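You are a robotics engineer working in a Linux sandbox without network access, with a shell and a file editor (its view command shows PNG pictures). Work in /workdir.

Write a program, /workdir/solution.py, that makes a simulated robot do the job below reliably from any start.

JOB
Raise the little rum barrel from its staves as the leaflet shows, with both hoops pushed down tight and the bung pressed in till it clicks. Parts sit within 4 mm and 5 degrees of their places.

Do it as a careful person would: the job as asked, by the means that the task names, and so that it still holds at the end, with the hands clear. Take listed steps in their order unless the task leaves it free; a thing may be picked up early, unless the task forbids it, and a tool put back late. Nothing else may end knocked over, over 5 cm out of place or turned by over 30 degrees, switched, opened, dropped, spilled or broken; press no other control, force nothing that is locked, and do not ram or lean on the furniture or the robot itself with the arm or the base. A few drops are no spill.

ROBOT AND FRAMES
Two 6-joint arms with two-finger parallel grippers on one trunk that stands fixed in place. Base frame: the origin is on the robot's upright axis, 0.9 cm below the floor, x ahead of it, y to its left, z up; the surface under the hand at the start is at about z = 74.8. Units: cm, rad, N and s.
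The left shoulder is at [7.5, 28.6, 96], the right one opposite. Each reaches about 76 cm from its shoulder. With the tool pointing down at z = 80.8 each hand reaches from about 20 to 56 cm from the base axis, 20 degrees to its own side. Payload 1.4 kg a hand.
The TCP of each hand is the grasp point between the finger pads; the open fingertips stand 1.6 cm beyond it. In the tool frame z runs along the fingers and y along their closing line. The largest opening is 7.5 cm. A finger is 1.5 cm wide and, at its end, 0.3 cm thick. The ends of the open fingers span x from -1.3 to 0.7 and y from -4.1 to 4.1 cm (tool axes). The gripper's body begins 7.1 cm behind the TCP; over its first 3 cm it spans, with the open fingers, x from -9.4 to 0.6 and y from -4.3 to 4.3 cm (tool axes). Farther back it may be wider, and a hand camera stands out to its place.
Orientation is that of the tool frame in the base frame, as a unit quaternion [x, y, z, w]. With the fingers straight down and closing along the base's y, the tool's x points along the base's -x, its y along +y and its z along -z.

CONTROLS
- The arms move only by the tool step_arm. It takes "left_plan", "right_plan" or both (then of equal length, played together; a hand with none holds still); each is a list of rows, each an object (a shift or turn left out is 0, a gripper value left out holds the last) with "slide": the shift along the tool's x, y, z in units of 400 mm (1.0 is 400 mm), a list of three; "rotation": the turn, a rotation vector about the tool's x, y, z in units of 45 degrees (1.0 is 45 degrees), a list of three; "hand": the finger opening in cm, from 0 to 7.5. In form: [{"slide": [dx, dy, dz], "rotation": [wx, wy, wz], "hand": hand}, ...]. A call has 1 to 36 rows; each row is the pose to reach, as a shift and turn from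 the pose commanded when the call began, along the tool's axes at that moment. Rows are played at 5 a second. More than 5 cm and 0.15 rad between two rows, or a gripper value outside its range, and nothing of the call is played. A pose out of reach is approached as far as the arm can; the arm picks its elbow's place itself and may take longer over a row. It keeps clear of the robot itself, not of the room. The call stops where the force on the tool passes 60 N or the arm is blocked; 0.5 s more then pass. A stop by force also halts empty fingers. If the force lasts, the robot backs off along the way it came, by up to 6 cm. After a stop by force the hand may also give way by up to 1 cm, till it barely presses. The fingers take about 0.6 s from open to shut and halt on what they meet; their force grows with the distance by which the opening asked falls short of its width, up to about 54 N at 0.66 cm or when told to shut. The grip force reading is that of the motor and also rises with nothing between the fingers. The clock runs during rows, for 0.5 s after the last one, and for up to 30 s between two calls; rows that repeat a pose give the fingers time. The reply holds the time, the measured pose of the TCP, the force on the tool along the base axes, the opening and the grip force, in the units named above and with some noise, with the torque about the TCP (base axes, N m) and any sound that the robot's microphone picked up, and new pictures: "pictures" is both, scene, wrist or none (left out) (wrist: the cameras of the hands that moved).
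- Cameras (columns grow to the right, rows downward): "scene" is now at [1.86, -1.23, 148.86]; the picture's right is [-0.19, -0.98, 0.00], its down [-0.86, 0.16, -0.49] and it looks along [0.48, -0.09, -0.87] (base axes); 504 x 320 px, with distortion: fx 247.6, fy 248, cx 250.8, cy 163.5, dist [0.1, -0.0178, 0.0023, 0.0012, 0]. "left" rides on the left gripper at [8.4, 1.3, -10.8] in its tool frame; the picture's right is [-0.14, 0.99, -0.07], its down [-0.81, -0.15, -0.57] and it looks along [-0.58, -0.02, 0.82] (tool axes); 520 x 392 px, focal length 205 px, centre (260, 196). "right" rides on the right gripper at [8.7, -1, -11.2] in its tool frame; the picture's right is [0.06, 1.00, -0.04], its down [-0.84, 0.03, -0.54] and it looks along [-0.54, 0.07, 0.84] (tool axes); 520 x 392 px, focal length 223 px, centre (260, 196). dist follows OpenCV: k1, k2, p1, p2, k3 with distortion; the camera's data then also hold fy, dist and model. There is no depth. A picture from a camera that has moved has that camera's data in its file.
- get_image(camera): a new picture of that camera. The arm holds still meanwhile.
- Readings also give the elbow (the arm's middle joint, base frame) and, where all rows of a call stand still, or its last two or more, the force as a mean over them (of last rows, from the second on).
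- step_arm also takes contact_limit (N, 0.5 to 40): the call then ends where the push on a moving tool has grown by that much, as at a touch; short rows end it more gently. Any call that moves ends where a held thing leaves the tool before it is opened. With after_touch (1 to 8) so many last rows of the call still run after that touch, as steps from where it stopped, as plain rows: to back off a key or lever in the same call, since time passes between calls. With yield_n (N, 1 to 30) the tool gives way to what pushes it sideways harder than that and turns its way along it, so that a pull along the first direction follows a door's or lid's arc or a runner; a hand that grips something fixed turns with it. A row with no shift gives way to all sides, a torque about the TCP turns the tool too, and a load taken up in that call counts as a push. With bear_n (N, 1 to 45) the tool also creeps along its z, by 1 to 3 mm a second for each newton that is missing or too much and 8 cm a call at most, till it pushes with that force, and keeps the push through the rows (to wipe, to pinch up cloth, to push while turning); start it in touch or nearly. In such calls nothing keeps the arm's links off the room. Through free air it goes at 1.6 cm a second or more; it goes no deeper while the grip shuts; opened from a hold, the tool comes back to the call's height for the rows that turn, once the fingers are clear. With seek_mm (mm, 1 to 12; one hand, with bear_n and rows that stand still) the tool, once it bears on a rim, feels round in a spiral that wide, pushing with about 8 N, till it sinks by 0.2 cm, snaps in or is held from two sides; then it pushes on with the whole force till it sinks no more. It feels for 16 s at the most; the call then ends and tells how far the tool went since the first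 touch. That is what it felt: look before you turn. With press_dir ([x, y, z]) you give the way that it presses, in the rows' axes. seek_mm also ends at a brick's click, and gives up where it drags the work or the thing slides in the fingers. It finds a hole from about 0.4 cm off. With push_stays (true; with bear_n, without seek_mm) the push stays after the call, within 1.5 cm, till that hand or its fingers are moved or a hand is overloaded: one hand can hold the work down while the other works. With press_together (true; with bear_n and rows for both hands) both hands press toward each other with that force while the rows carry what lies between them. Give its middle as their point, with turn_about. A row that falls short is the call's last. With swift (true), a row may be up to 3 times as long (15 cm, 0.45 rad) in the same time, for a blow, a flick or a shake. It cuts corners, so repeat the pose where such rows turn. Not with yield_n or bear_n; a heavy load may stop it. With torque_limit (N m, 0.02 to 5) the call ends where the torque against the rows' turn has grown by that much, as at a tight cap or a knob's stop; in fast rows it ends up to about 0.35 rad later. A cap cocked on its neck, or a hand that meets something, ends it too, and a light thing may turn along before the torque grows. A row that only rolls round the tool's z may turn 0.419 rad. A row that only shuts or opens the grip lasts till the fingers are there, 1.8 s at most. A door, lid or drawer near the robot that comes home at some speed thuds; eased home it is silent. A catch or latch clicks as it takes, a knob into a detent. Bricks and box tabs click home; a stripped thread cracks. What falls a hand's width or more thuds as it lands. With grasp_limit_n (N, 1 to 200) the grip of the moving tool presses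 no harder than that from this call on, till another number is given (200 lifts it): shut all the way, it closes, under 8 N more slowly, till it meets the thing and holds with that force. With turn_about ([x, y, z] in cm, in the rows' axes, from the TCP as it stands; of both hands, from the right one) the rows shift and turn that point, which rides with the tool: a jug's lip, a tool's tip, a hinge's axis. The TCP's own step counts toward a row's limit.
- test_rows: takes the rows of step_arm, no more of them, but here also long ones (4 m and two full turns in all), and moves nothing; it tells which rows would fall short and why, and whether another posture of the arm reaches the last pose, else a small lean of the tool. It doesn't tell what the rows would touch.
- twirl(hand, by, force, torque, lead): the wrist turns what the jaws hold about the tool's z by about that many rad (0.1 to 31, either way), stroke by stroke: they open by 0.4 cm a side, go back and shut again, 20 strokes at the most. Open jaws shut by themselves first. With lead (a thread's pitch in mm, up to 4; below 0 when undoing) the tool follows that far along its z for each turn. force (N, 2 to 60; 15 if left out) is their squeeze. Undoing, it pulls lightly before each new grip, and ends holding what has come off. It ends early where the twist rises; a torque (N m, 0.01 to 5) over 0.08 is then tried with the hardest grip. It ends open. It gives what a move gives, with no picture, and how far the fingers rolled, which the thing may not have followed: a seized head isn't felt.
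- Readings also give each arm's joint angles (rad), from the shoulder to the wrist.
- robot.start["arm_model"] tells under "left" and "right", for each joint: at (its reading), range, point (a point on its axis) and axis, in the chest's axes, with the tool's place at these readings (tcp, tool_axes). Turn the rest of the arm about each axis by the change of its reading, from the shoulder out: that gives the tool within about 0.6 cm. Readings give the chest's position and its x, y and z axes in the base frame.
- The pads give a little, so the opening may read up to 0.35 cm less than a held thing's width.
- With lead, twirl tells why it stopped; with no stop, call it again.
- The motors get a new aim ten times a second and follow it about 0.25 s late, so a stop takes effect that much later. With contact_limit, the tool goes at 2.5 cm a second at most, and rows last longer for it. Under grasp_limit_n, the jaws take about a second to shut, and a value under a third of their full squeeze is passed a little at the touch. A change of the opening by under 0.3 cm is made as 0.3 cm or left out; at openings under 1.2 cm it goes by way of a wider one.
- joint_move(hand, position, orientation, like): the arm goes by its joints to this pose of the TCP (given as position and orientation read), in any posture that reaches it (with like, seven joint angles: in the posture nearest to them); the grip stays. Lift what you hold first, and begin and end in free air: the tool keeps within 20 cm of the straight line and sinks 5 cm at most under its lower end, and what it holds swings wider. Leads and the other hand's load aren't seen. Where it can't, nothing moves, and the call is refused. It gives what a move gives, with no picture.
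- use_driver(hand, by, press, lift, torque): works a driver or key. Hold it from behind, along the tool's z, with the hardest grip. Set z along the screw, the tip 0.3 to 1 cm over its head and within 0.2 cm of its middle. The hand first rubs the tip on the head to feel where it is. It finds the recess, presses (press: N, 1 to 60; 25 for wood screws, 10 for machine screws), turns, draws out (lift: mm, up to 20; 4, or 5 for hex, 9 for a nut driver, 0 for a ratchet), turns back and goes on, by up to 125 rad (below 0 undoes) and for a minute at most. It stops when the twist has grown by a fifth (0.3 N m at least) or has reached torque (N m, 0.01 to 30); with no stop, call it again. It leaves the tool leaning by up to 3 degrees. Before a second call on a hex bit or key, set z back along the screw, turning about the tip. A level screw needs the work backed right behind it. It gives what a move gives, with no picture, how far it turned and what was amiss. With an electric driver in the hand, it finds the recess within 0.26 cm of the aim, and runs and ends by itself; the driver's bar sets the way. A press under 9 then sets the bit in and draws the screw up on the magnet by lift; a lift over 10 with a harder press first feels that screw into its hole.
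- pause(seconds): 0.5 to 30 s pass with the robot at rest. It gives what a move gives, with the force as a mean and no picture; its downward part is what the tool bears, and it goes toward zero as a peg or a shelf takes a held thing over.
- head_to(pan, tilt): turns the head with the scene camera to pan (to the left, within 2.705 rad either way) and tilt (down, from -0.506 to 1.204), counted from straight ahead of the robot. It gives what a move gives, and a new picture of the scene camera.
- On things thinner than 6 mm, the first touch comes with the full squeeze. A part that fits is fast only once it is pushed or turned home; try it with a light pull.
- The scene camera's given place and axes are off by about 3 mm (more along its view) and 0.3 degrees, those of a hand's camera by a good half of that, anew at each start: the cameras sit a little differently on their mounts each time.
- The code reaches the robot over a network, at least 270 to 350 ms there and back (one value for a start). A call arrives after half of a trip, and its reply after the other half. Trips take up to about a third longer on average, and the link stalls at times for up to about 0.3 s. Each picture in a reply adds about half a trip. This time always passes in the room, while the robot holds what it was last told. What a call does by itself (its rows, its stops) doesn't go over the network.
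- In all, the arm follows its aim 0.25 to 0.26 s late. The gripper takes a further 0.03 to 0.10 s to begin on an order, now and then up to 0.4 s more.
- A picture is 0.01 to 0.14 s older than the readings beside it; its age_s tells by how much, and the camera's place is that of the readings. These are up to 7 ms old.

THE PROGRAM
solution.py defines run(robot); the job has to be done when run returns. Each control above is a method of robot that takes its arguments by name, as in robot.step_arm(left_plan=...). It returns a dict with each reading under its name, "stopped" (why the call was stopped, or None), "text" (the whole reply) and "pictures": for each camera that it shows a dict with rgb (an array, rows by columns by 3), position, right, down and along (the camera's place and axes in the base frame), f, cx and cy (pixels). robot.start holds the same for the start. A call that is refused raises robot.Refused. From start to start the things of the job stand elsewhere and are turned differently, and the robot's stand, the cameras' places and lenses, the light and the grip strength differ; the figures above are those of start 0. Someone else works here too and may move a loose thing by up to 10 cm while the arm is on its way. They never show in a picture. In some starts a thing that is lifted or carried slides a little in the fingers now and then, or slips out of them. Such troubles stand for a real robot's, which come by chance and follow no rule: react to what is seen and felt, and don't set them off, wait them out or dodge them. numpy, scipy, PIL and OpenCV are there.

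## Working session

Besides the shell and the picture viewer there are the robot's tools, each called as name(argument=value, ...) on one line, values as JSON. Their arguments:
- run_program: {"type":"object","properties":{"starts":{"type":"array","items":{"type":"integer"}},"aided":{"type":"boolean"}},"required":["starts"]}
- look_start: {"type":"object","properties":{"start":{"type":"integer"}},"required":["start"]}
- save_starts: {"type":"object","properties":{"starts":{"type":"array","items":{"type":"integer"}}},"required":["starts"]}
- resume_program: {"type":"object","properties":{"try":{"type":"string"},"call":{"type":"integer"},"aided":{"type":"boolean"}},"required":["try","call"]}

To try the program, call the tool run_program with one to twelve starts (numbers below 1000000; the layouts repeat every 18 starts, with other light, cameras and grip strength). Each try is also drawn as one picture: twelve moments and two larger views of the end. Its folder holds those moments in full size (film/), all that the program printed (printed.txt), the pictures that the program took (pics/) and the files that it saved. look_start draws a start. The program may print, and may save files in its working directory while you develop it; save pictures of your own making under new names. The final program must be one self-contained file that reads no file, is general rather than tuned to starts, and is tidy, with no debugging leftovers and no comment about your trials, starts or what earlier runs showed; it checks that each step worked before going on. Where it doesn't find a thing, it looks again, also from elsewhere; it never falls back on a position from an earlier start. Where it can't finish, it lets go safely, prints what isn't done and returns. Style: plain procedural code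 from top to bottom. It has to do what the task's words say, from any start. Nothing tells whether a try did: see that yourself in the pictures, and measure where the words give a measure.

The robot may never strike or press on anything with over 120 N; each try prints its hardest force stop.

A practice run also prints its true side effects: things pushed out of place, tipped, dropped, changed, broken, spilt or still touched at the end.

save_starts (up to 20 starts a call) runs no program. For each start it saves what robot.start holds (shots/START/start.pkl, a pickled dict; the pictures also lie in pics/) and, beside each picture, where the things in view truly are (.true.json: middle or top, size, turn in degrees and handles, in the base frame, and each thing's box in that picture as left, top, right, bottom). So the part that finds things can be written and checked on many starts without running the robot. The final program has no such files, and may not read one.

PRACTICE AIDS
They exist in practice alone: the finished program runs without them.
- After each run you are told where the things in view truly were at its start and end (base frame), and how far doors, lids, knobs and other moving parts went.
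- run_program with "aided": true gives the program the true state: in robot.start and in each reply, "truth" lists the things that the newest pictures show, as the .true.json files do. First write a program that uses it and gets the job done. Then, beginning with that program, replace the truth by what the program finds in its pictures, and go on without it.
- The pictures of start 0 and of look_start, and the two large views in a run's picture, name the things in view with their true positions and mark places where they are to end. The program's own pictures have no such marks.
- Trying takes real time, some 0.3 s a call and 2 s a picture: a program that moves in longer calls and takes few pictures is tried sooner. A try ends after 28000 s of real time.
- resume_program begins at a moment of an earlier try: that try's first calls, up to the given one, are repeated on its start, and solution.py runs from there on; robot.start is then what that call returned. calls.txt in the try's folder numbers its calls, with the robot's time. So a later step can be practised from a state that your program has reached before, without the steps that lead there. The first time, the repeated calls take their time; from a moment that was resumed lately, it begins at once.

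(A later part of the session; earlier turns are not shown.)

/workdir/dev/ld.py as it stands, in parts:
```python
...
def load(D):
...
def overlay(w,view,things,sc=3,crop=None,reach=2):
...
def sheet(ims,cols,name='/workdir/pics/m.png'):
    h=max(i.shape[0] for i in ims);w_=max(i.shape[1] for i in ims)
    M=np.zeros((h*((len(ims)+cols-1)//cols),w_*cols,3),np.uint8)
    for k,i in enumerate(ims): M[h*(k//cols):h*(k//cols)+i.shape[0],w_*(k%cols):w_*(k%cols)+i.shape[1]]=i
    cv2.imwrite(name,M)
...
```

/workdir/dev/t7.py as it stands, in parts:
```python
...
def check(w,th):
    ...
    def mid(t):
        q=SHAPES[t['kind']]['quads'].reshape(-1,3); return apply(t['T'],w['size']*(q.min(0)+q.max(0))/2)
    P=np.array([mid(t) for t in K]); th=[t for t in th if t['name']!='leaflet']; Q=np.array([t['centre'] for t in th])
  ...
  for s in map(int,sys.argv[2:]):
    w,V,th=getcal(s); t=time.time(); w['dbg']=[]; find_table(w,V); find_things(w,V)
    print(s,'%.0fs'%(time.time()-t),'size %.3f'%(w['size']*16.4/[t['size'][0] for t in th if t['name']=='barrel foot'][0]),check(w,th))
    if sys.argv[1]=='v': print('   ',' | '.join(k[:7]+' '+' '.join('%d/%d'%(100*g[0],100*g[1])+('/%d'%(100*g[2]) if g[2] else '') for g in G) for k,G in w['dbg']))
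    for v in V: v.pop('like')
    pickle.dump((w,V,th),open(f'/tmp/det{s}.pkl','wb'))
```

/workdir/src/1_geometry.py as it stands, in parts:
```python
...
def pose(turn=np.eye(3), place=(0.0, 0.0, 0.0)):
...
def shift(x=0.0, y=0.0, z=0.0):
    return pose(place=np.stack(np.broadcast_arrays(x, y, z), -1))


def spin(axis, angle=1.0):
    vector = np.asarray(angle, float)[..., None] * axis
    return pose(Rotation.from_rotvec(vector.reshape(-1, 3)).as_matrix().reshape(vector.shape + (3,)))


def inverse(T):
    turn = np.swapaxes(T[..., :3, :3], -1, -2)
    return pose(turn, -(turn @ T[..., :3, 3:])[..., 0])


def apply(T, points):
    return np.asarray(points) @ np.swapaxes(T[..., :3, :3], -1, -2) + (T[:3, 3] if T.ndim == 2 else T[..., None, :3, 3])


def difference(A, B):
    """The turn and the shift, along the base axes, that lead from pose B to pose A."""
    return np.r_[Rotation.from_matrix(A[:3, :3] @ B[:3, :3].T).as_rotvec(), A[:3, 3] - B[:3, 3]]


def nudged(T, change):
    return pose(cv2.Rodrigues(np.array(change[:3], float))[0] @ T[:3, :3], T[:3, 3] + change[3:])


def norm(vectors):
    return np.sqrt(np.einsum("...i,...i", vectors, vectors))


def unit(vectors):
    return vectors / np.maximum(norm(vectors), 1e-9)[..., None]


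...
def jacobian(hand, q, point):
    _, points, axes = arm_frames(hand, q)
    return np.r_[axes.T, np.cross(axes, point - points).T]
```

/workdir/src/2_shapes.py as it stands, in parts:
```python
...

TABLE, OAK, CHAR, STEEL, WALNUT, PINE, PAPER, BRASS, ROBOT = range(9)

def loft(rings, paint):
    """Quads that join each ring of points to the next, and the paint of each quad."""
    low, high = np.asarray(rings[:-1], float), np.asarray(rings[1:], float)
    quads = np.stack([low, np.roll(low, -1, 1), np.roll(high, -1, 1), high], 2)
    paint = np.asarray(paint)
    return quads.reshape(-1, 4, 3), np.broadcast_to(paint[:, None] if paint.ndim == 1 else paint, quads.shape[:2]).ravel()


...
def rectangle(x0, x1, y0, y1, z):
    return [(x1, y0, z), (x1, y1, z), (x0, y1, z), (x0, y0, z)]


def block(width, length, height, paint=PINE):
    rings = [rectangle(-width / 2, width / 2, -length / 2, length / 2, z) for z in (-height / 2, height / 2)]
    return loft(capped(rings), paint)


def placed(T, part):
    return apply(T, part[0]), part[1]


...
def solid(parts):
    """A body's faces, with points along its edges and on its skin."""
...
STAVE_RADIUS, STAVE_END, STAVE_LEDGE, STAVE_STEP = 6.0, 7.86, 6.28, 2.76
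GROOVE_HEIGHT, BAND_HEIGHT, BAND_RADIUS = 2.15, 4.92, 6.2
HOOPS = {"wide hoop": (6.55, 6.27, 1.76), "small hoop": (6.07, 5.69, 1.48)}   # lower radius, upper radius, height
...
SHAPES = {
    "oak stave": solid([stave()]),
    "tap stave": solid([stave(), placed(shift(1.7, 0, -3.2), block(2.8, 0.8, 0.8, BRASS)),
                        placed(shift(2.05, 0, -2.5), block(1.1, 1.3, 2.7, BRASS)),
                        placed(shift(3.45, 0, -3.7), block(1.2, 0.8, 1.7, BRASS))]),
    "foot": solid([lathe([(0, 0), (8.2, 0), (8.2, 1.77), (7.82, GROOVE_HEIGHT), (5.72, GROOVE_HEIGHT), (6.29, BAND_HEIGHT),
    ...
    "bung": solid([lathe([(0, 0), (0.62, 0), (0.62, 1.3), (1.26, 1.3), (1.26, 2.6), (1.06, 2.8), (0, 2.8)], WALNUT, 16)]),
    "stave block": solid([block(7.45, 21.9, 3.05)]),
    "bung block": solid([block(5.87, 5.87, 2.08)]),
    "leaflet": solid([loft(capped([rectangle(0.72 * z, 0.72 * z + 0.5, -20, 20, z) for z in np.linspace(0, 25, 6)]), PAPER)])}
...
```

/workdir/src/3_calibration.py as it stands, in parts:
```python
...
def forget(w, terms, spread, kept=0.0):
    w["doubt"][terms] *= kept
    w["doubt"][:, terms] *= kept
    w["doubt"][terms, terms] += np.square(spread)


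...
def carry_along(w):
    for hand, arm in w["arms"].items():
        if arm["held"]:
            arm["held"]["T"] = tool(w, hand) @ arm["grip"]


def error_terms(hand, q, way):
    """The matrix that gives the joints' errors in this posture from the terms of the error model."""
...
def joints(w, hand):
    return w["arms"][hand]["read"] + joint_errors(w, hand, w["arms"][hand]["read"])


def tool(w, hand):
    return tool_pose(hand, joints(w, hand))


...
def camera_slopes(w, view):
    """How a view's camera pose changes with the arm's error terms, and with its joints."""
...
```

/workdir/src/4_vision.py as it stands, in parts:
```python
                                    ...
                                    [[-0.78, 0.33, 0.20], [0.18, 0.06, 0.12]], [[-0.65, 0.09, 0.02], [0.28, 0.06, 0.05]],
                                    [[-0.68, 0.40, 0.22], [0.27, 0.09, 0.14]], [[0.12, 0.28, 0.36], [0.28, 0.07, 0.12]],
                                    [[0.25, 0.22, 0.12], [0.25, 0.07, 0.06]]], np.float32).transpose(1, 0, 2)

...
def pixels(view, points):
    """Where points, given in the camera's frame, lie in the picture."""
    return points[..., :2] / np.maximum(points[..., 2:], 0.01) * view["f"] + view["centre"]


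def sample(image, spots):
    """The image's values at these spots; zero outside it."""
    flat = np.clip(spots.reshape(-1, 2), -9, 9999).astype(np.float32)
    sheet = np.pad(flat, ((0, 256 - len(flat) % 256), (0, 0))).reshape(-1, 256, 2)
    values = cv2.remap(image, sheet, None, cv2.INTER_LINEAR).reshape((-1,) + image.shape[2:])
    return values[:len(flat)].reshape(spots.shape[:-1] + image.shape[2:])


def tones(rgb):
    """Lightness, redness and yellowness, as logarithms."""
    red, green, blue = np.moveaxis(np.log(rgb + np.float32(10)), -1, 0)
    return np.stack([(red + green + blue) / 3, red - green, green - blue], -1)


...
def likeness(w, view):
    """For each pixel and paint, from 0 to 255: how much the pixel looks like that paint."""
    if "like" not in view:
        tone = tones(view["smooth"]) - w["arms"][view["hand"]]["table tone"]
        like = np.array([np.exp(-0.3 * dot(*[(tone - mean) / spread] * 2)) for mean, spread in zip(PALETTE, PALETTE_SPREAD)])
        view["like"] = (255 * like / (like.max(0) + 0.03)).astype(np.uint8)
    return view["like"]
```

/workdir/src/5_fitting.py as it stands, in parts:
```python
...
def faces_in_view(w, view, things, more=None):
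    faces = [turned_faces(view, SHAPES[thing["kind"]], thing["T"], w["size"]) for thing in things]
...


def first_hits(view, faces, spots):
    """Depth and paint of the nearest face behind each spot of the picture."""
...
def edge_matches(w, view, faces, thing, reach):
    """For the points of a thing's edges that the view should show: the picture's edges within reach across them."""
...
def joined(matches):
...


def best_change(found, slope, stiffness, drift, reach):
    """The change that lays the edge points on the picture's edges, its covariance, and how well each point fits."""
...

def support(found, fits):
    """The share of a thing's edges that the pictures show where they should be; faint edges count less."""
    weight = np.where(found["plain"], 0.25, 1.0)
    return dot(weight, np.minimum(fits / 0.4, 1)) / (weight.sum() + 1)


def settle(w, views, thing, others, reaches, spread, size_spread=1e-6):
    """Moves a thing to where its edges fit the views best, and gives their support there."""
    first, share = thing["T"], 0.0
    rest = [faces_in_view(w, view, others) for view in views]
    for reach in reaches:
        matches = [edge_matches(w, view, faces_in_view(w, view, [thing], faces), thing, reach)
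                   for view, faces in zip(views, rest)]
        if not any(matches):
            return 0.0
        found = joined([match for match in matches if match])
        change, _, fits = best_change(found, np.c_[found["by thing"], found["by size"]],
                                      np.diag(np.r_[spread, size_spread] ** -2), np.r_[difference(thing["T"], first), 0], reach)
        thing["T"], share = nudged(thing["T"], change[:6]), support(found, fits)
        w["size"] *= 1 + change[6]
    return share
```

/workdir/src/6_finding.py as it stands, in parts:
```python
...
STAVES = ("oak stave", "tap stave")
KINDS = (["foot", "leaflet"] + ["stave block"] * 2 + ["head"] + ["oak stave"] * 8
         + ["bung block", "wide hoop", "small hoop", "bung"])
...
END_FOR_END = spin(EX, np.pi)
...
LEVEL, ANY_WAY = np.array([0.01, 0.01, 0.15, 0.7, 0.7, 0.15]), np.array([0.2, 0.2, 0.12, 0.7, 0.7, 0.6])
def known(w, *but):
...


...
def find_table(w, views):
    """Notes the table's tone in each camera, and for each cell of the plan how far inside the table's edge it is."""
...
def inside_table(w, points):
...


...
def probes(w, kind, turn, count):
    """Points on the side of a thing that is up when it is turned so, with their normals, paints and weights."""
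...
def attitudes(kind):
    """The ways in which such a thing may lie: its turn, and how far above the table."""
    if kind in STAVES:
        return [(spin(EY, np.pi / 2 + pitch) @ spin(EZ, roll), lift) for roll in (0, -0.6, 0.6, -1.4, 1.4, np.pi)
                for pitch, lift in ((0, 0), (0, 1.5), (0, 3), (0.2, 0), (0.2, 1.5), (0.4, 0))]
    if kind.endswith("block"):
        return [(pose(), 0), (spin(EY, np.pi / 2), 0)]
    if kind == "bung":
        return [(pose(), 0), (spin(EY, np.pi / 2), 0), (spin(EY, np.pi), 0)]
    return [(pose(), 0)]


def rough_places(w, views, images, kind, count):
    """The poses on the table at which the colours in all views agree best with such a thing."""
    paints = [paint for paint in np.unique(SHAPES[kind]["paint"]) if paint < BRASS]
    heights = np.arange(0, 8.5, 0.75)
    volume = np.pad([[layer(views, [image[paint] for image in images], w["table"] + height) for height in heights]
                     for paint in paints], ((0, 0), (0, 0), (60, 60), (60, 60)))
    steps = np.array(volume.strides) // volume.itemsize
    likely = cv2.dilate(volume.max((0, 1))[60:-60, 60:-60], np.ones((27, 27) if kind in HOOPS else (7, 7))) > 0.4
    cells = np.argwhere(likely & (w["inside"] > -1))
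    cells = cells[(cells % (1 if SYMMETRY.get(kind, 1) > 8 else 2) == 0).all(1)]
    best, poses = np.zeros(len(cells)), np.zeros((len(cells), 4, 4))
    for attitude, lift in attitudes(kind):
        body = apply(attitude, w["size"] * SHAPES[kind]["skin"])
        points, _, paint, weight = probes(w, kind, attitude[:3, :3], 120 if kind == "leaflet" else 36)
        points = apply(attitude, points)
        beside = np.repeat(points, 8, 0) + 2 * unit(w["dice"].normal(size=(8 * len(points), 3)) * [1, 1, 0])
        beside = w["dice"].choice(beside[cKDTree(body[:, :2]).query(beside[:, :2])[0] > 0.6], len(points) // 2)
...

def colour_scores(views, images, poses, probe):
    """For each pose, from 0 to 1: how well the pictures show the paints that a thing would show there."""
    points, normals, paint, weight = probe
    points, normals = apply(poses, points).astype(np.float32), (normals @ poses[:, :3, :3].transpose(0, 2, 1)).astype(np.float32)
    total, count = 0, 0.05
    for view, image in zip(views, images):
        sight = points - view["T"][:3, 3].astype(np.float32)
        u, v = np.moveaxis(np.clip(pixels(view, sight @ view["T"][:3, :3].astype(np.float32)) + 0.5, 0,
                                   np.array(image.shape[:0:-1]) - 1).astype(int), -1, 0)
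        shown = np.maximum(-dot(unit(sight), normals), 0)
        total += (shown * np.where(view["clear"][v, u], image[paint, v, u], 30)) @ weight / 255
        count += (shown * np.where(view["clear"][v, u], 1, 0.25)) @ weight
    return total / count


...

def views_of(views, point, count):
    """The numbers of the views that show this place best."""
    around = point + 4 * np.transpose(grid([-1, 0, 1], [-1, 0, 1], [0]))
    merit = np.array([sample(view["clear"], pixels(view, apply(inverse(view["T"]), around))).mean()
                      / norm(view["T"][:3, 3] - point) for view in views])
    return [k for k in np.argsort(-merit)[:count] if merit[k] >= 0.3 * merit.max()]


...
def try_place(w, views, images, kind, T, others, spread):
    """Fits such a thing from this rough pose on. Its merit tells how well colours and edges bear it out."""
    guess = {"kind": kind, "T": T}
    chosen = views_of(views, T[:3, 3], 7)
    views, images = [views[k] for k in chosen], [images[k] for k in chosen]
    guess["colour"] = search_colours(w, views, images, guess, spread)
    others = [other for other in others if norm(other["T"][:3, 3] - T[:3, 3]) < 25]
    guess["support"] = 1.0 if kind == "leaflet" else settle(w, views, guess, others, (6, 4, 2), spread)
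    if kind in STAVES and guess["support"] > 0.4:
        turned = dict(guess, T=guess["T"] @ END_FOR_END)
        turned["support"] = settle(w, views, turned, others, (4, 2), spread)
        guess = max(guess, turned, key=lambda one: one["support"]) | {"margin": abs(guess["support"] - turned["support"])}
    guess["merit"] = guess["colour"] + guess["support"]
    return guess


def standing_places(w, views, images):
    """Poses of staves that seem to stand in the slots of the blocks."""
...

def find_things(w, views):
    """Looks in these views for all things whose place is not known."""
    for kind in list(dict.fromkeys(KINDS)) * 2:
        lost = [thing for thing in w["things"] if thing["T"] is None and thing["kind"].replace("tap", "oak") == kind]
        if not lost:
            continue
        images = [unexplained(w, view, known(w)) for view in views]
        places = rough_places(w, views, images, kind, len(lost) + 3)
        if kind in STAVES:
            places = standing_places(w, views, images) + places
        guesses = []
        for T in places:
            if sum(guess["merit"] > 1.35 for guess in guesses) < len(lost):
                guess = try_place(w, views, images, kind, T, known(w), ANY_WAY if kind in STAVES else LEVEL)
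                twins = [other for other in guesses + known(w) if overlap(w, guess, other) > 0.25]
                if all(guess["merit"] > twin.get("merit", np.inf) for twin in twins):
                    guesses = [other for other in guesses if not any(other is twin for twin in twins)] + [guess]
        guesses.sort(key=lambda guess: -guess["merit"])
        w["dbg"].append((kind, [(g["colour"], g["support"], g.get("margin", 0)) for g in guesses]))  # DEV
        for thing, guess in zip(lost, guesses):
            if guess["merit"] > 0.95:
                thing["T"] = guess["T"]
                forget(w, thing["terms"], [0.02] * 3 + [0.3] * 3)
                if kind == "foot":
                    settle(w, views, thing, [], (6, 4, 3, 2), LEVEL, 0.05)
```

```bash
cd /workdir && cat >> src/5_fitting.py <<'E'


def holder(w, thing):
    return next((hand for hand in HANDS if w["arms"][hand]["held"] is thing), None)


def thing_slopes(w, thing, count):
    """How a thing's pose changes with the world's terms; those of a held thing are its pose in the hand."""
    slopes, hand = np.zeros((6, count)), holder(w, thing)
    slopes[:, thing["terms"]] = np.eye(6)
    if hand:
        arm = w["arms"][hand]
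        slopes[:, thing["terms"]] = np.kron(np.eye(2), tool(w, hand)[:3, :3])
        slopes[:, ARM_TERMS[hand]] = jacobian(hand, joints(w, hand), thing["T"][:3, 3]) @ error_terms(hand, arm["read"], arm["way"])
    return slopes


def fit_world(w, views, reaches, play, distance):
    """Corrects the arms' errors, the parts' size and the poses of all things within this distance of the cameras.

    Each thing is left with the number of its edge points in view and with their support."""
    own = len(w["doubt"])
    count = own + 6 * len(views)
    stiffness = np.diag(np.r_[np.zeros(own), np.tile(play, len(views)) ** -2])
    stiffness[:own, :own] = np.linalg.inv(w["doubt"])
    drift = np.zeros(count)
    for reach in reaches:
        matches, slopes, moves = [], [], np.zeros((len(views), 6, count))
        for number, view in enumerate(views):
            moves[number][:, ARM_TERMS[view["hand"]]], moves[number][:, own + 6 * number + np.arange(6)] = camera_slopes(w, view)
            near = [thing for thing in known(w) if thing["kind"] != "leaflet" and in_sight(view, thing, distance)]
            faces = faces_in_view(w, view, near)
            for thing in near:
                match = edge_matches(w, view, faces, thing, reach)
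                if match:
                    matches.append(match | {"owner": np.full(len(match["trust"]), thing["terms"][0])})
                    slopes.append(match["by camera"] @ moves[number] + match["by thing"] @ thing_slopes(w, thing, count))
                    slopes[-1][:, SIZE_TERM] = match["by size"]
        for thing in w["things"]:
            thing["shown"], thing["support"] = 0, 0.0
        if not matches:
            return
        found = joined(matches)
        change, doubt, fits = best_change(found, np.concatenate(slopes), stiffness, drift, reach)
        drift += change
        w["doubt"] = (doubt + doubt.T)[:own, :own] / 2
        w["size"] *= 1 + change[SIZE_TERM]
        for view, move in zip(views, moves):
            view["T"] = nudged(view["T"], move @ change)
        for hand, arm in w["arms"].items():
            arm["errors"] += change[ARM_TERMS[hand]]
            if arm["held"]:
                arm["grip"] = nudged(arm["grip"], change[arm["held"]["terms"]])
        for thing in known(w):
            its = found["owner"] == thing["terms"][0]
            thing["T"] = nudged(thing["T"], change[thing["terms"]])
            thing["shown"], thing["support"] = its.sum(), support(found["plain"][its], fits[its])
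        carry_along(w)


def in_sight(view, thing, distance):
    middle, radius = apply(inverse(view["T"]), thing["T"][:3, 3]), SHAPES[thing["kind"]]["radius"]
    return norm(middle) < distance and (abs(middle[:2]) < middle[2] * view["centre"] / view["f"] + 1.5 * radius).all()
E
python3 - <<'E'
s=open('/workdir/src/5_fitting.py').read()
s=s.replace('def support(found, fits)','def support(plain, fits)').replace('np.where(found["plain"], 0.25','np.where(plain, 0.25').replace('support(found, fits)','support(found["plain"], fits)')
s=s.replace(', size_spread=1e-6','').replace('''np.c_[found["by thing"], found["by size"]],
                                      np.diag(np.r_[spread, size_spread] ** -2), np.r_[difference(thing["T"], first), 0], reach)''','''found["by thing"], np.diag(spread ** -2), difference(thing["T"], first), reach)''').replace('change[:6]','change').replace('''        w["size"] *= 1 + change[6]\n''','')
open('/workdir/src/5_fitting.py','w').write(s)
s=open('/workdir/src/6_finding.py').read()
s=s[:s.index('                if kind == "foot":')]
s=s.replace('def find_things(w, views):','def find_things(w, views, kinds=KINDS):').replace('list(dict.fromkeys(KINDS)) * 2','dict.fromkeys(kinds)')
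s+='''

def find_size(w, views):
    """The parts come in sizes some percent apart: takes the size at which the foot fits best."""
    images = [likeness(w, view) for view in views]
    place, merits = rough_places(w, views, images, "foot", 1)[0], {}
    for size in np.arange(0.92, 1.13, 0.04):
        w["size"] = size
        merits[size] = try_place(w, views, images, "foot", place, [], LEVEL)["merit"]
    w["size"] = max(merits, key=merits.get)


def first_sight(w, views):
    find_table(w, views)
    find_size(w, views)
    for _ in range(2):
        find_things(w, views)
        fit_world(w, views, (4, 3, 2), PLAY, 60)
'''
open('/workdir/src/6_finding.py','w').write(s)
s=open('/workdir/dev/t7.py').read()
s=s.replace("find_table(w,V); find_things(w,V)","first_sight(w,V)").replace("q=SHAPES[t['kind']]['quads']","q=SHAPES[t['kind']]['quads']")
s=s.replace("    for v in V: v.pop('like')","    if sys.argv[1]=='s': print('    ',' '.join('%d'%(100*t['support']) for t in w['things']))\n    for v in V: v.pop('like')")
open('/workdir/dev/t7.py','w').write(s)
E
cat > dev/det.sh <<'E'
cd /workdir; python3 dev/t7.py $1 0 1 2 5 8 9 $2 > /tmp/a.txt 2>&1 & python3 dev/t7.py $1 11 12 13 14 16 17 $3 >/tmp/b.txt 2>&1; wait; cat /tmp/a.txt /tmp/b.txt
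E
sh dev/det.sh s
cat > dev/t8.py <<'E'
exec(open('/workdir/dev/ld.py').read())
ims=[]
for a in sys.argv[1:]:
    s,x,y,z=map(float,a.split(',')); w,V,th=pickle.load(open(f'/tmp/det{int(s)}.pkl','rb')); p=np.array([x,y,z])
    ims+=[overlay(w,V[k],[t for t in known(w) if t['kind']!='leaflet'],2,(p,(260,260))) for k in views_of(V,p,2)]
sheet(ims,6)
E
python3 dev/t8.py 1,33,29,76 5,37,26,76 16,26,12,76 14,51,21,82 17,34,23,77 11,49,-30,76 2,48,21,77 9,45,30,78 17,47,-22,75 13,32,-43,74 8,70,-6,76 12,23,-30,76
```

```text
0 9s size 0.999 ['tap stave@[33.8, 2.0, 76.5] t93 d1.8', 'FLIP? oak stave@[66.1, -0.8, 76.5] -179 t79/101']
     87 0 93 92 91 91 91 89 97 86 83 86 87 96 78 82 49
1 9s size 0.988 ['tap stave@[33.4, 28.7, 76.0] t91 d1.7', 'barrel bung@[24.3, -25.1, 75.8] t0 d0.9']
     81 0 95 93 95 95 93 92 89 91 88 81 92 96 80 80 72
2 11s size 0.991 ['tap stave@[39.2, 1.9, 75.9] t91 d1.7', 'FLIP? oak stave@[46.7, -39.7, 74.8] -178 t89/91', 'FLIP? oak stave@[40.5, -14.7, 74.8] -177 t93/87', 'barrel bung@[31.4, -12.3, 75.0] t0 d0.9']
     85 0 98 81 79 95 92 86 86 80 90 90 84 84 75 78 69
5 10s size 0.988 ['tap stave@[37.2, 26.1, 75.9] t91 d1.7', 'barrel bung@[22.8, -28.8, 75.7] t0 d1.0']
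     84 0 93 94 95 93 89 89 90 83 85 83 93 96 67 82 68
8 11s size 1.022 ['tap stave@[62.1, 29.9, 77.2] t90 d16.2', 'FLIP? oak stave@[35.9, -8.5, 75.7] -178 t87/91', 'FLIP? oak stave@[69.7, 15.7, 75.7] 0 t89/87', 'wide hoop@[45.8, 49.3, 75.5] t0 d99.4', 'small hoop@[72.1, -25.3, 75.3] t0 d78.7', 'barrel bung@[70.6, -5.7, 76.0] t0 d26.2']
     63 0 55 74 86 78 67 76 71 91 72 87 0 91 0 55 44
9 9s size 1.001 ['tap stave@[23.5, 33.8, 77.3] t85 d1.6', 'barrel bung@[36.4, 0.9, 76.1] t0 d0.9']
     83 0 97 89 96 95 95 90 85 85 85 93 84 93 75 86 71
11 8s size 0.987 ['tap stave@[35.2, 11.8, 82.8] t2 d1.8', 'oak stave@[48.9, -30.5, 76.0] t79 d1.5', 'barrel bung@[28.8, -38.7, 75.7] t0 d23.3']
     87 0 93 84 94 98 96 90 92 92 86 80 37 96 82 78 33
12 9s size 0.995 ['tap stave@[67.7, 13.7, 77.6] t90 d1.6', 'barrel bung@[22.8, -30.4, 76.2] t0 d106.7']
     81 0 90 85 92 94 90 89 88 84 89 87 89 76 80 59 0
13 9s size 0.993 ['tap stave@[56.9, 14.1, 74.2] t109 d1.6', 'FLIP? oak stave@[24.8, -41.6, 74.1] 178 t88/91', 'bung block@[31.3, -43.0, 74.0] t180 d105.6']
     81 0 93 89 93 91 93 95 84 86 80 84 74 0 77 60 72
14 11s size 0.886 ['tap stave@[51.5, 21.2, 82.8] t1 d15.4', 'oak stave@[66.2, 23.7, 75.6] t87 d1.9', 'oak stave@[30.2, 16.9, 75.6] t87 d1.3', 'oak stave@[45.2, 35.6, 75.6] t91 d2.1', 'FLIP? oak stave@[37.4, 8.5, 75.6] 179 t89/90', 'oak stave@[28.3, -19.0, 75.6] t91 d0.8', 'oak stave@[60.2, -31.1, 75.8] t83 d1.1', 'wide hoop@[55.8, 32.7, 75.3] t0 d67.2', 'small hoop@[48.3, -34.3, 75.1] t0 d96.9', 'barrel bung@[33.7, -22.5, 75.9] t0 d0.7', 'stave block@[47.8, -16.7, 76.0] t0 d1.1', 'stave block@[51.2, 18.2, 76.0] t0 d0.8']
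     34 0 53 46 44 73 75 53 67 56 50 63 0 49 78 16 55
16 8s size 0.994 ['tap stave@[26.1, 12.4, 76.5] t90 d16.5', 'stave block@[40.4, 16.9, 75.3] t0 d1.6']
     76 0 85 69 94 92 95 90 88 83 79 90 13 84 76 66 58
17 9s size 0.988 ['tap stave@[33.7, 23.1, 76.8] t90 d1.9', 'FLIP? oak stave@[57.8, -16.7, 77.3] 177 t109/71', 'barrel bung@[31.5, -26.8, 75.2] t0 d1.0', 'stave block@[47.4, -21.7, 75.4] t0 d4.0', 'stave block@[44.3, 13.1, 75.4] t0 d1.7']
     88 0 72 64 65 98 94 90 88 85 92 70 79 97 83 81 71
```

View /workdir/pics/m.png

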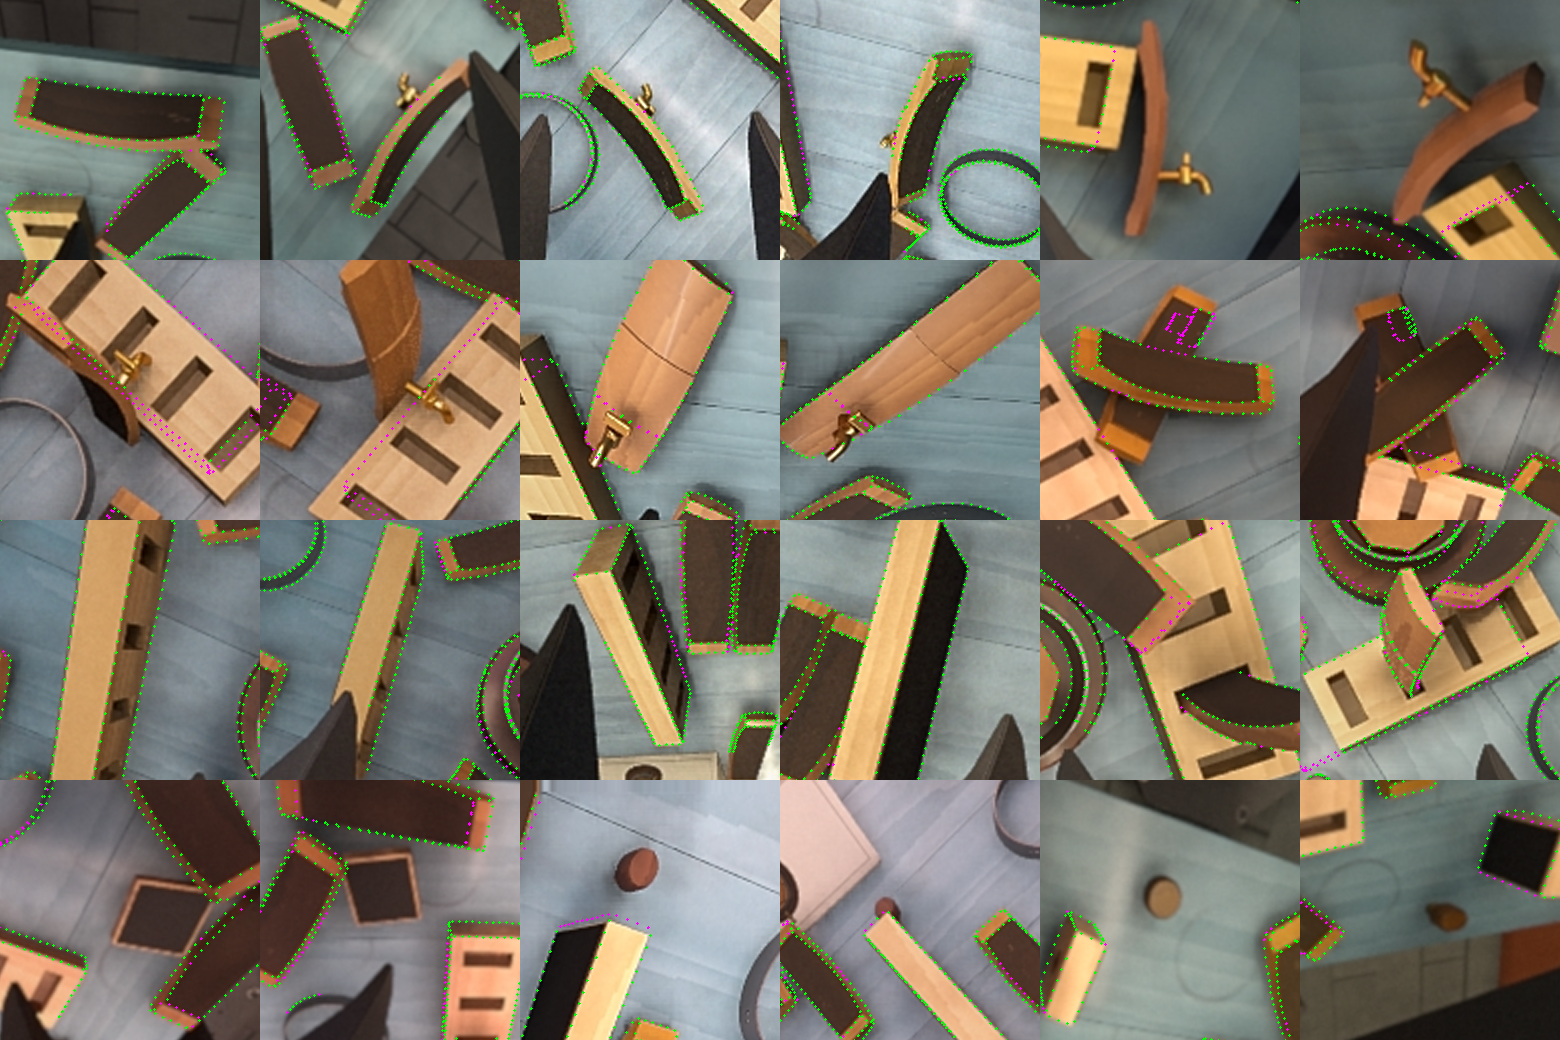

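```bash
cd /workdir && python3 - <<'E'
exec(open('/workdir/dev/ld.py').read())
w,V,th,things,_=pickle.load(open('/tmp/c7d.pkl','rb')); T=things[13]['T']
for k in (21,20,12):
  v=V[k]
  for line,f in ((np.arange(-12,12,.02),lambda t:np.c_[0*t+1,t,0*t+1.5]),(np.arange(-4.5,4.5,.02),lambda t:np.c_[t,0*t-8,0*t+1.5])):
    L=sample(v['smooth'],pixels(v,apply(inverse(v['T'])@T,w['size']*f(line))))[:,0]; print(line[np.flatnonzero(np.diff(L>140))])
E
python3 - <<'E'
s=open('/workdir/src/2_shapes.py').read()
s=s.replace("PINE, PAPER, BRASS, ROBOT = range(9)","PINE, FELT, PAPER, BRASS, ROBOT = range(10)")
s=s.replace('''solid([block(7.45, 21.9, 3.05)]),''','''solid([block(7.45, 21.9, 2.98), patch(6.7, 21.2, -1.5, FELT)]
                         + [placed(shift(0, y), patch(4.8, 1.75, 1.5, WALNUT)) for y in (-7.8, -2.6, 2.6, 7.8)]),''')
s=s.replace('''solid([block(5.87, 5.87, 2.08)])''','''solid([block(5.87, 5.87, 2.04), patch(5.15, 5.15, -1.03, FELT)])''')
s=s.replace('''def placed(''','''def patch(width, length, z, paint):
    """A slot in a block's top, or the felt under it."""
    rings = [rectangle(-width * share, width * share, -length * share, length * share, z) for share in (0.51, 0.5, 0)]
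    return loft(rings, [PINE, paint]) if z > 0 else loft(rings[::-1], [paint, PINE])


def placed(''')
open('/workdir/src/2_shapes.py','w').write(s)
s=open('/workdir/src/4_vision.py').read()
s=s.replace("[[-0.68, 0.40, 0.22], [0.27, 0.09, 0.14]]","[[-0.60, 0.38, 0.22], [0.33, 0.11, 0.15]]").replace('''                                    [[0.25, 0.22, 0.12], [0.25, 0.07, 0.06]]], np.float32)''','''                                    [[-1.10, 0.20, 0.05], [0.30, 0.07, 0.06]], [[0.25, 0.22, 0.12], [0.25, 0.07, 0.06]]],
                                   np.float32)''')
open('/workdir/src/4_vision.py','w').write(s)
s=open('/workdir/src/6_finding.py').read()
s=s.replace('''(0.2, 0), (0.2, 1.5), (0.4, 0))]''','''(0.2, 0), (0.2, 1.5), (0.4, 0))] + [(pose(), 0.3)]''').replace("(0, -0.6, 0.6, -1.4, 1.4, np.pi)","(0, -0.6, 0.6, -1.2, 1.2, -1.9, 1.9, np.pi)")
s=s.replace('''    if kind.endswith("block"):
        return [(pose(), 0), (spin(EY, np.pi / 2), 0)]
    if kind == "bung":
        return [(pose(), 0), (spin(EY, np.pi / 2), 0), (spin(EY, np.pi), 0)]
''','''    if kind.endswith("block"):
        return [(pose(), 0), (spin(EY, np.pi / 2), 0), (spin(EY, np.pi), 0)]
''')
a=s.index('def colour_scores'); b=s.index('def views_of')
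s=s[:a]+'''def colour_scores(w, views, images, kind, poses, probe):
    """For each pose, from 0 to 1: how well the pictures show the thing's paints there, and other ones around it."""
    shape, turns = SHAPES[kind], poses[:, :3, :3].transpose(0, 2, 1)
    points, normals, paint, weight = probe
    rim = np.linspace(0, len(shape["edge"]) - 1, 100).astype(int)
    rim_normals = shape["normal"][shape["edge faces"][:, rim]]
    points = apply(poses, np.r_[points, w["size"] * shape["edge"][rim] + 0.5 * unit(rim_normals.sum(0))]).astype(np.float32)
    normals, rim_normals = (normals @ turns).astype(np.float32), (rim_normals[:, None] @ turns).astype(np.float32)
    paint = np.r_[paint, shape["paint"][shape["edge faces"][0, rim]]]
    sums = np.array([[0], [0.05], [1], [2]]) + np.zeros(len(poses))
    for view, image in zip(views, images):
        sight = points - view["T"][:3, 3].astype(np.float32)
        u, v = np.moveaxis(np.clip(pixels(view, sight @ view["T"][:3, :3].astype(np.float32)) + 0.5, 0,
                                   np.array(image.shape[:0:-1]) - 1).astype(int), -1, 0)
        like, clear = image[paint, v, u] / np.float32(255), view["clear"][v, u]
        shown = np.maximum(-dot(unit(sight[:, :-100]), normals), 0) * np.maximum(clear[:, :-100], 0.15)
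        outline = np.not_equal(*(dot(rim_normals, sight[:, -100:]) < 0)) * clear[:, -100:]
        sums += [shown * np.where(clear, like, 0.4)[:, :-100] @ weight, shown @ weight, dot(outline, like[:, -100:]), outline.sum(1)]
    return sums[0] / sums[1] * (1 - 0.7 * sums[2] / sums[3])


def search_colours(w, views, images, thing, spread):
    """Moves a thing, by about this spread, to where its colours fit best. Gives that score."""
    probe = probes(w, thing["kind"], None, 160)
    middle, scatter = np.zeros(6), np.eye(6)
    for _ in range(7):
        tries = w["dice"].multivariate_normal(middle, scatter, 80)
        poses = pose(spin(tries[:, :3] * spread[:3])[:, :3, :3] @ thing["T"][:3, :3], thing["T"][:3, 3] + tries[:, 3:] * spread[3:])
        scores = colour_scores(w, views, images, thing["kind"], poses, probe)
        good = tries[np.argsort(0.002 * dot(tries, tries) - scores)[:12]]
        middle, scatter = good.mean(0), 0.8 * (good - middle).T @ (good - middle) / len(good) + 0.1 * scatter
    thing["T"] = nudged(thing["T"], middle * spread)
    return scores.max()


'''+s[b:]
a=s.index('    guess["support"] = 1.0 if'); b=s.index('def find_things')
s=s[:a]+'''    guess["support"] = 1.0 if kind == "leaflet" else settle(w, views, guess, others, (8, 5, 3, 2), spread)
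    guess["merit"] = (guess["colour"] + 2 * guess["support"]) / 3
    return guess


'''+s[b:]
s=s.replace('''        if kind in STAVES:
            places = standing_places(w, views, images) + places
''','').replace('> 1.35','> 0.7').replace('guess["merit"] > 0.95','guess["merit"] > 0.5').replace('''(w["inside"] > -1))''','''(w["inside"] > (-6 if kind == "leaflet" else 0.5)))''')
s=s[:s.index('def find_size')]+'''def check_ends(w, views, thing):
    """Turns the belief about a stave end for end if it fits better so. Tells by how much the better way fits better."""
    views = [views[k] for k in views_of(views, thing["T"][:3, 3], 7)]
    others = [other for other in known(w, thing) if norm(other["T"][:3, 3] - thing["T"][:3, 3]) < 25]
    ways = [{"kind": thing["kind"], "T": thing["T"] @ turn} for turn in (pose(), END_FOR_END)]
    same, turned = (settle(w, views, way, others, (4, 2, 2), ANY_WAY / 3) for way in ways)
    if turned > same:
        put(w, thing, ways[1]["T"], ANY_WAY / 6)
    return abs(same - turned)


def put(w, thing, T, spread):
    """Believes the thing to be at this pose, give or take the spread."""
    thing["T"], hand = T, holder(w, thing)
    forget(w, thing["terms"], spread)
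    if hand:
        w["arms"][hand]["grip"] = inverse(tool(w, hand)) @ T


def find_tap(w, views):
    """Among the loose staves, marks the one on which the views show the glints of the tap."""
    staves = [thing for thing in known(w) if thing["kind"] in STAVES and thing["seat"] is None]
    ways = [(thing, thing["T"] @ turn) for thing in staves for turn in (pose(), END_FOR_END)]
    points = np.concatenate([apply(T, w["size"] * TAP_POINTS) for _, T in ways])
    total, count = 0.0, 1.5
    for view in views:
        light = tones(view["smooth"])[..., 0]
        glints = np.minimum(cv2.morphologyEx(light, cv2.MORPH_GRADIENT, np.ones((5, 5))), 0.7)
        glints *= likeness(w, view)[[OAK, WALNUT, PINE]].max(0) / np.float32(180)
        ahead = apply(inverse(view["T"]), points)
        spots = pixels(view, ahead)
        depth, paint = first_hits(view, faces_in_view(w, view, known(w)), spots)
        shown = sample(view["clear"], spots) * ((depth > ahead[:, 2]) | (paint == BRASS)) * 30 / norm(ahead)
        total, count = total + shown * sample(glints, spots), count + shown
    sunk = (points[:, 2] < w["table"] - 0.5) & (inside_table(w, points) > 0)
    scores = (total / count - sunk).reshape(len(ways), -1).mean(1)
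    w["dbg"].append(("tap", [np.sort(scores)[:-4:-1]]))  # DEV
    if scores.max() > 0.45:
        thing, T = ways[scores.argmax()]
        thing["kind"] = "tap stave"
        put(w, thing, T, ANY_WAY / 4)


def first_sight(w, views):
    """Finds the table, then the size that the parts come in, from the staves, and then everything."""
    find_table(w, views)
    find_things(w, views, ["oak stave"])
    forget(w, [SIZE_TERM], 0.05)
    fit_world(w, views, (8, 6, 4, 3), PLAY / 3, 45)
    for round_number in range(3):
        for thing in known(w):
            if round_number == 0 or (thing["support"] < 0.55 and thing["kind"] != "leaflet"):
                thing["T"] = None
        if len(known(w)) < len(KINDS):
            find_things(w, views)
            fit_world(w, views, (4, 2), PLAY, 60)
    w["dbg"].append(("ends", [(check_ends(w, views, t), 0, 0) for t in known(w) if t["kind"] in STAVES]))
    find_tap(w, views)
'''
open('/workdir/src/6_finding.py','w').write(s)
s=open('/workdir/src/2_shapes.py').read()
s=s.replace('GROOVE_HEIGHT, BAND_HEIGHT, BAND_RADIUS =','TAP_POINTS = np.array([[1.2, 0, -3.2], [2.05, 0, -3.3], [2.05, 0, -2.5], [2.05, 0, -1.6], [3.0, 0, -3.25], [3.6, 0, -3.9]])\nGROOVE_HEIGHT, BAND_HEIGHT, BAND_RADIUS =',1)
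open('/workdir/src/2_shapes.py','w').write(s)
E
sh dev/det.sh v
```

```text
[-6.74 -4.34  5.94  7.08  8.78 10.96]
[-3.76 -2.44]
[-11.06  -9.32  -7.68  -3.82  -2.16  -0.6    3.44   7.18   8.78  11.04]
[-4.14 -3.76 -2.34  2.46  3.7 ]
[-11.02  -9.36  -7.62  -6.48]
[-3.8  -2.44  2.38  3.8 ]
Traceback (most recent call last):
  File "/workdir/dev/t7.py", line 25, in <module>
    w,V,th=getcal(s); t=time.time(); w['dbg']=[]; first_sight(w,V)
                                                  ~~~~~~~~~~~^^^^^
  File "/workdir/src/6_finding.py", line 259, in first_sight
    find_tap(w, views)
    ~~~~~~~~^^^^^^^^^^
  File "/workdir/src/6_finding.py", line 225, in find_tap
    points = np.concatenate([apply(T, w["size"] * TAP_POINTS) for _, T in ways])
ValueError: need at least one array to concatenate
Traceback (most recent call last):
  File "/workdir/dev/t7.py", line 25, in <module>
    w,V,th=getcal(s); t=time.time(); w['dbg']=[]; first_sight(w,V)
                                                  ~~~~~~~~~~~^^^^^
  File "/workdir/src/6_finding.py", line 259, in first_sight
    find_tap(w, views)
    ~~~~~~~~^^^^^^^^^^
  File "/workdir/src/6_finding.py", line 225, in find_tap
    points = np.concatenate([apply(T, w["size"] * TAP_POINTS) for _, T in ways])
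ValueError: need at least one array to concatenate
```

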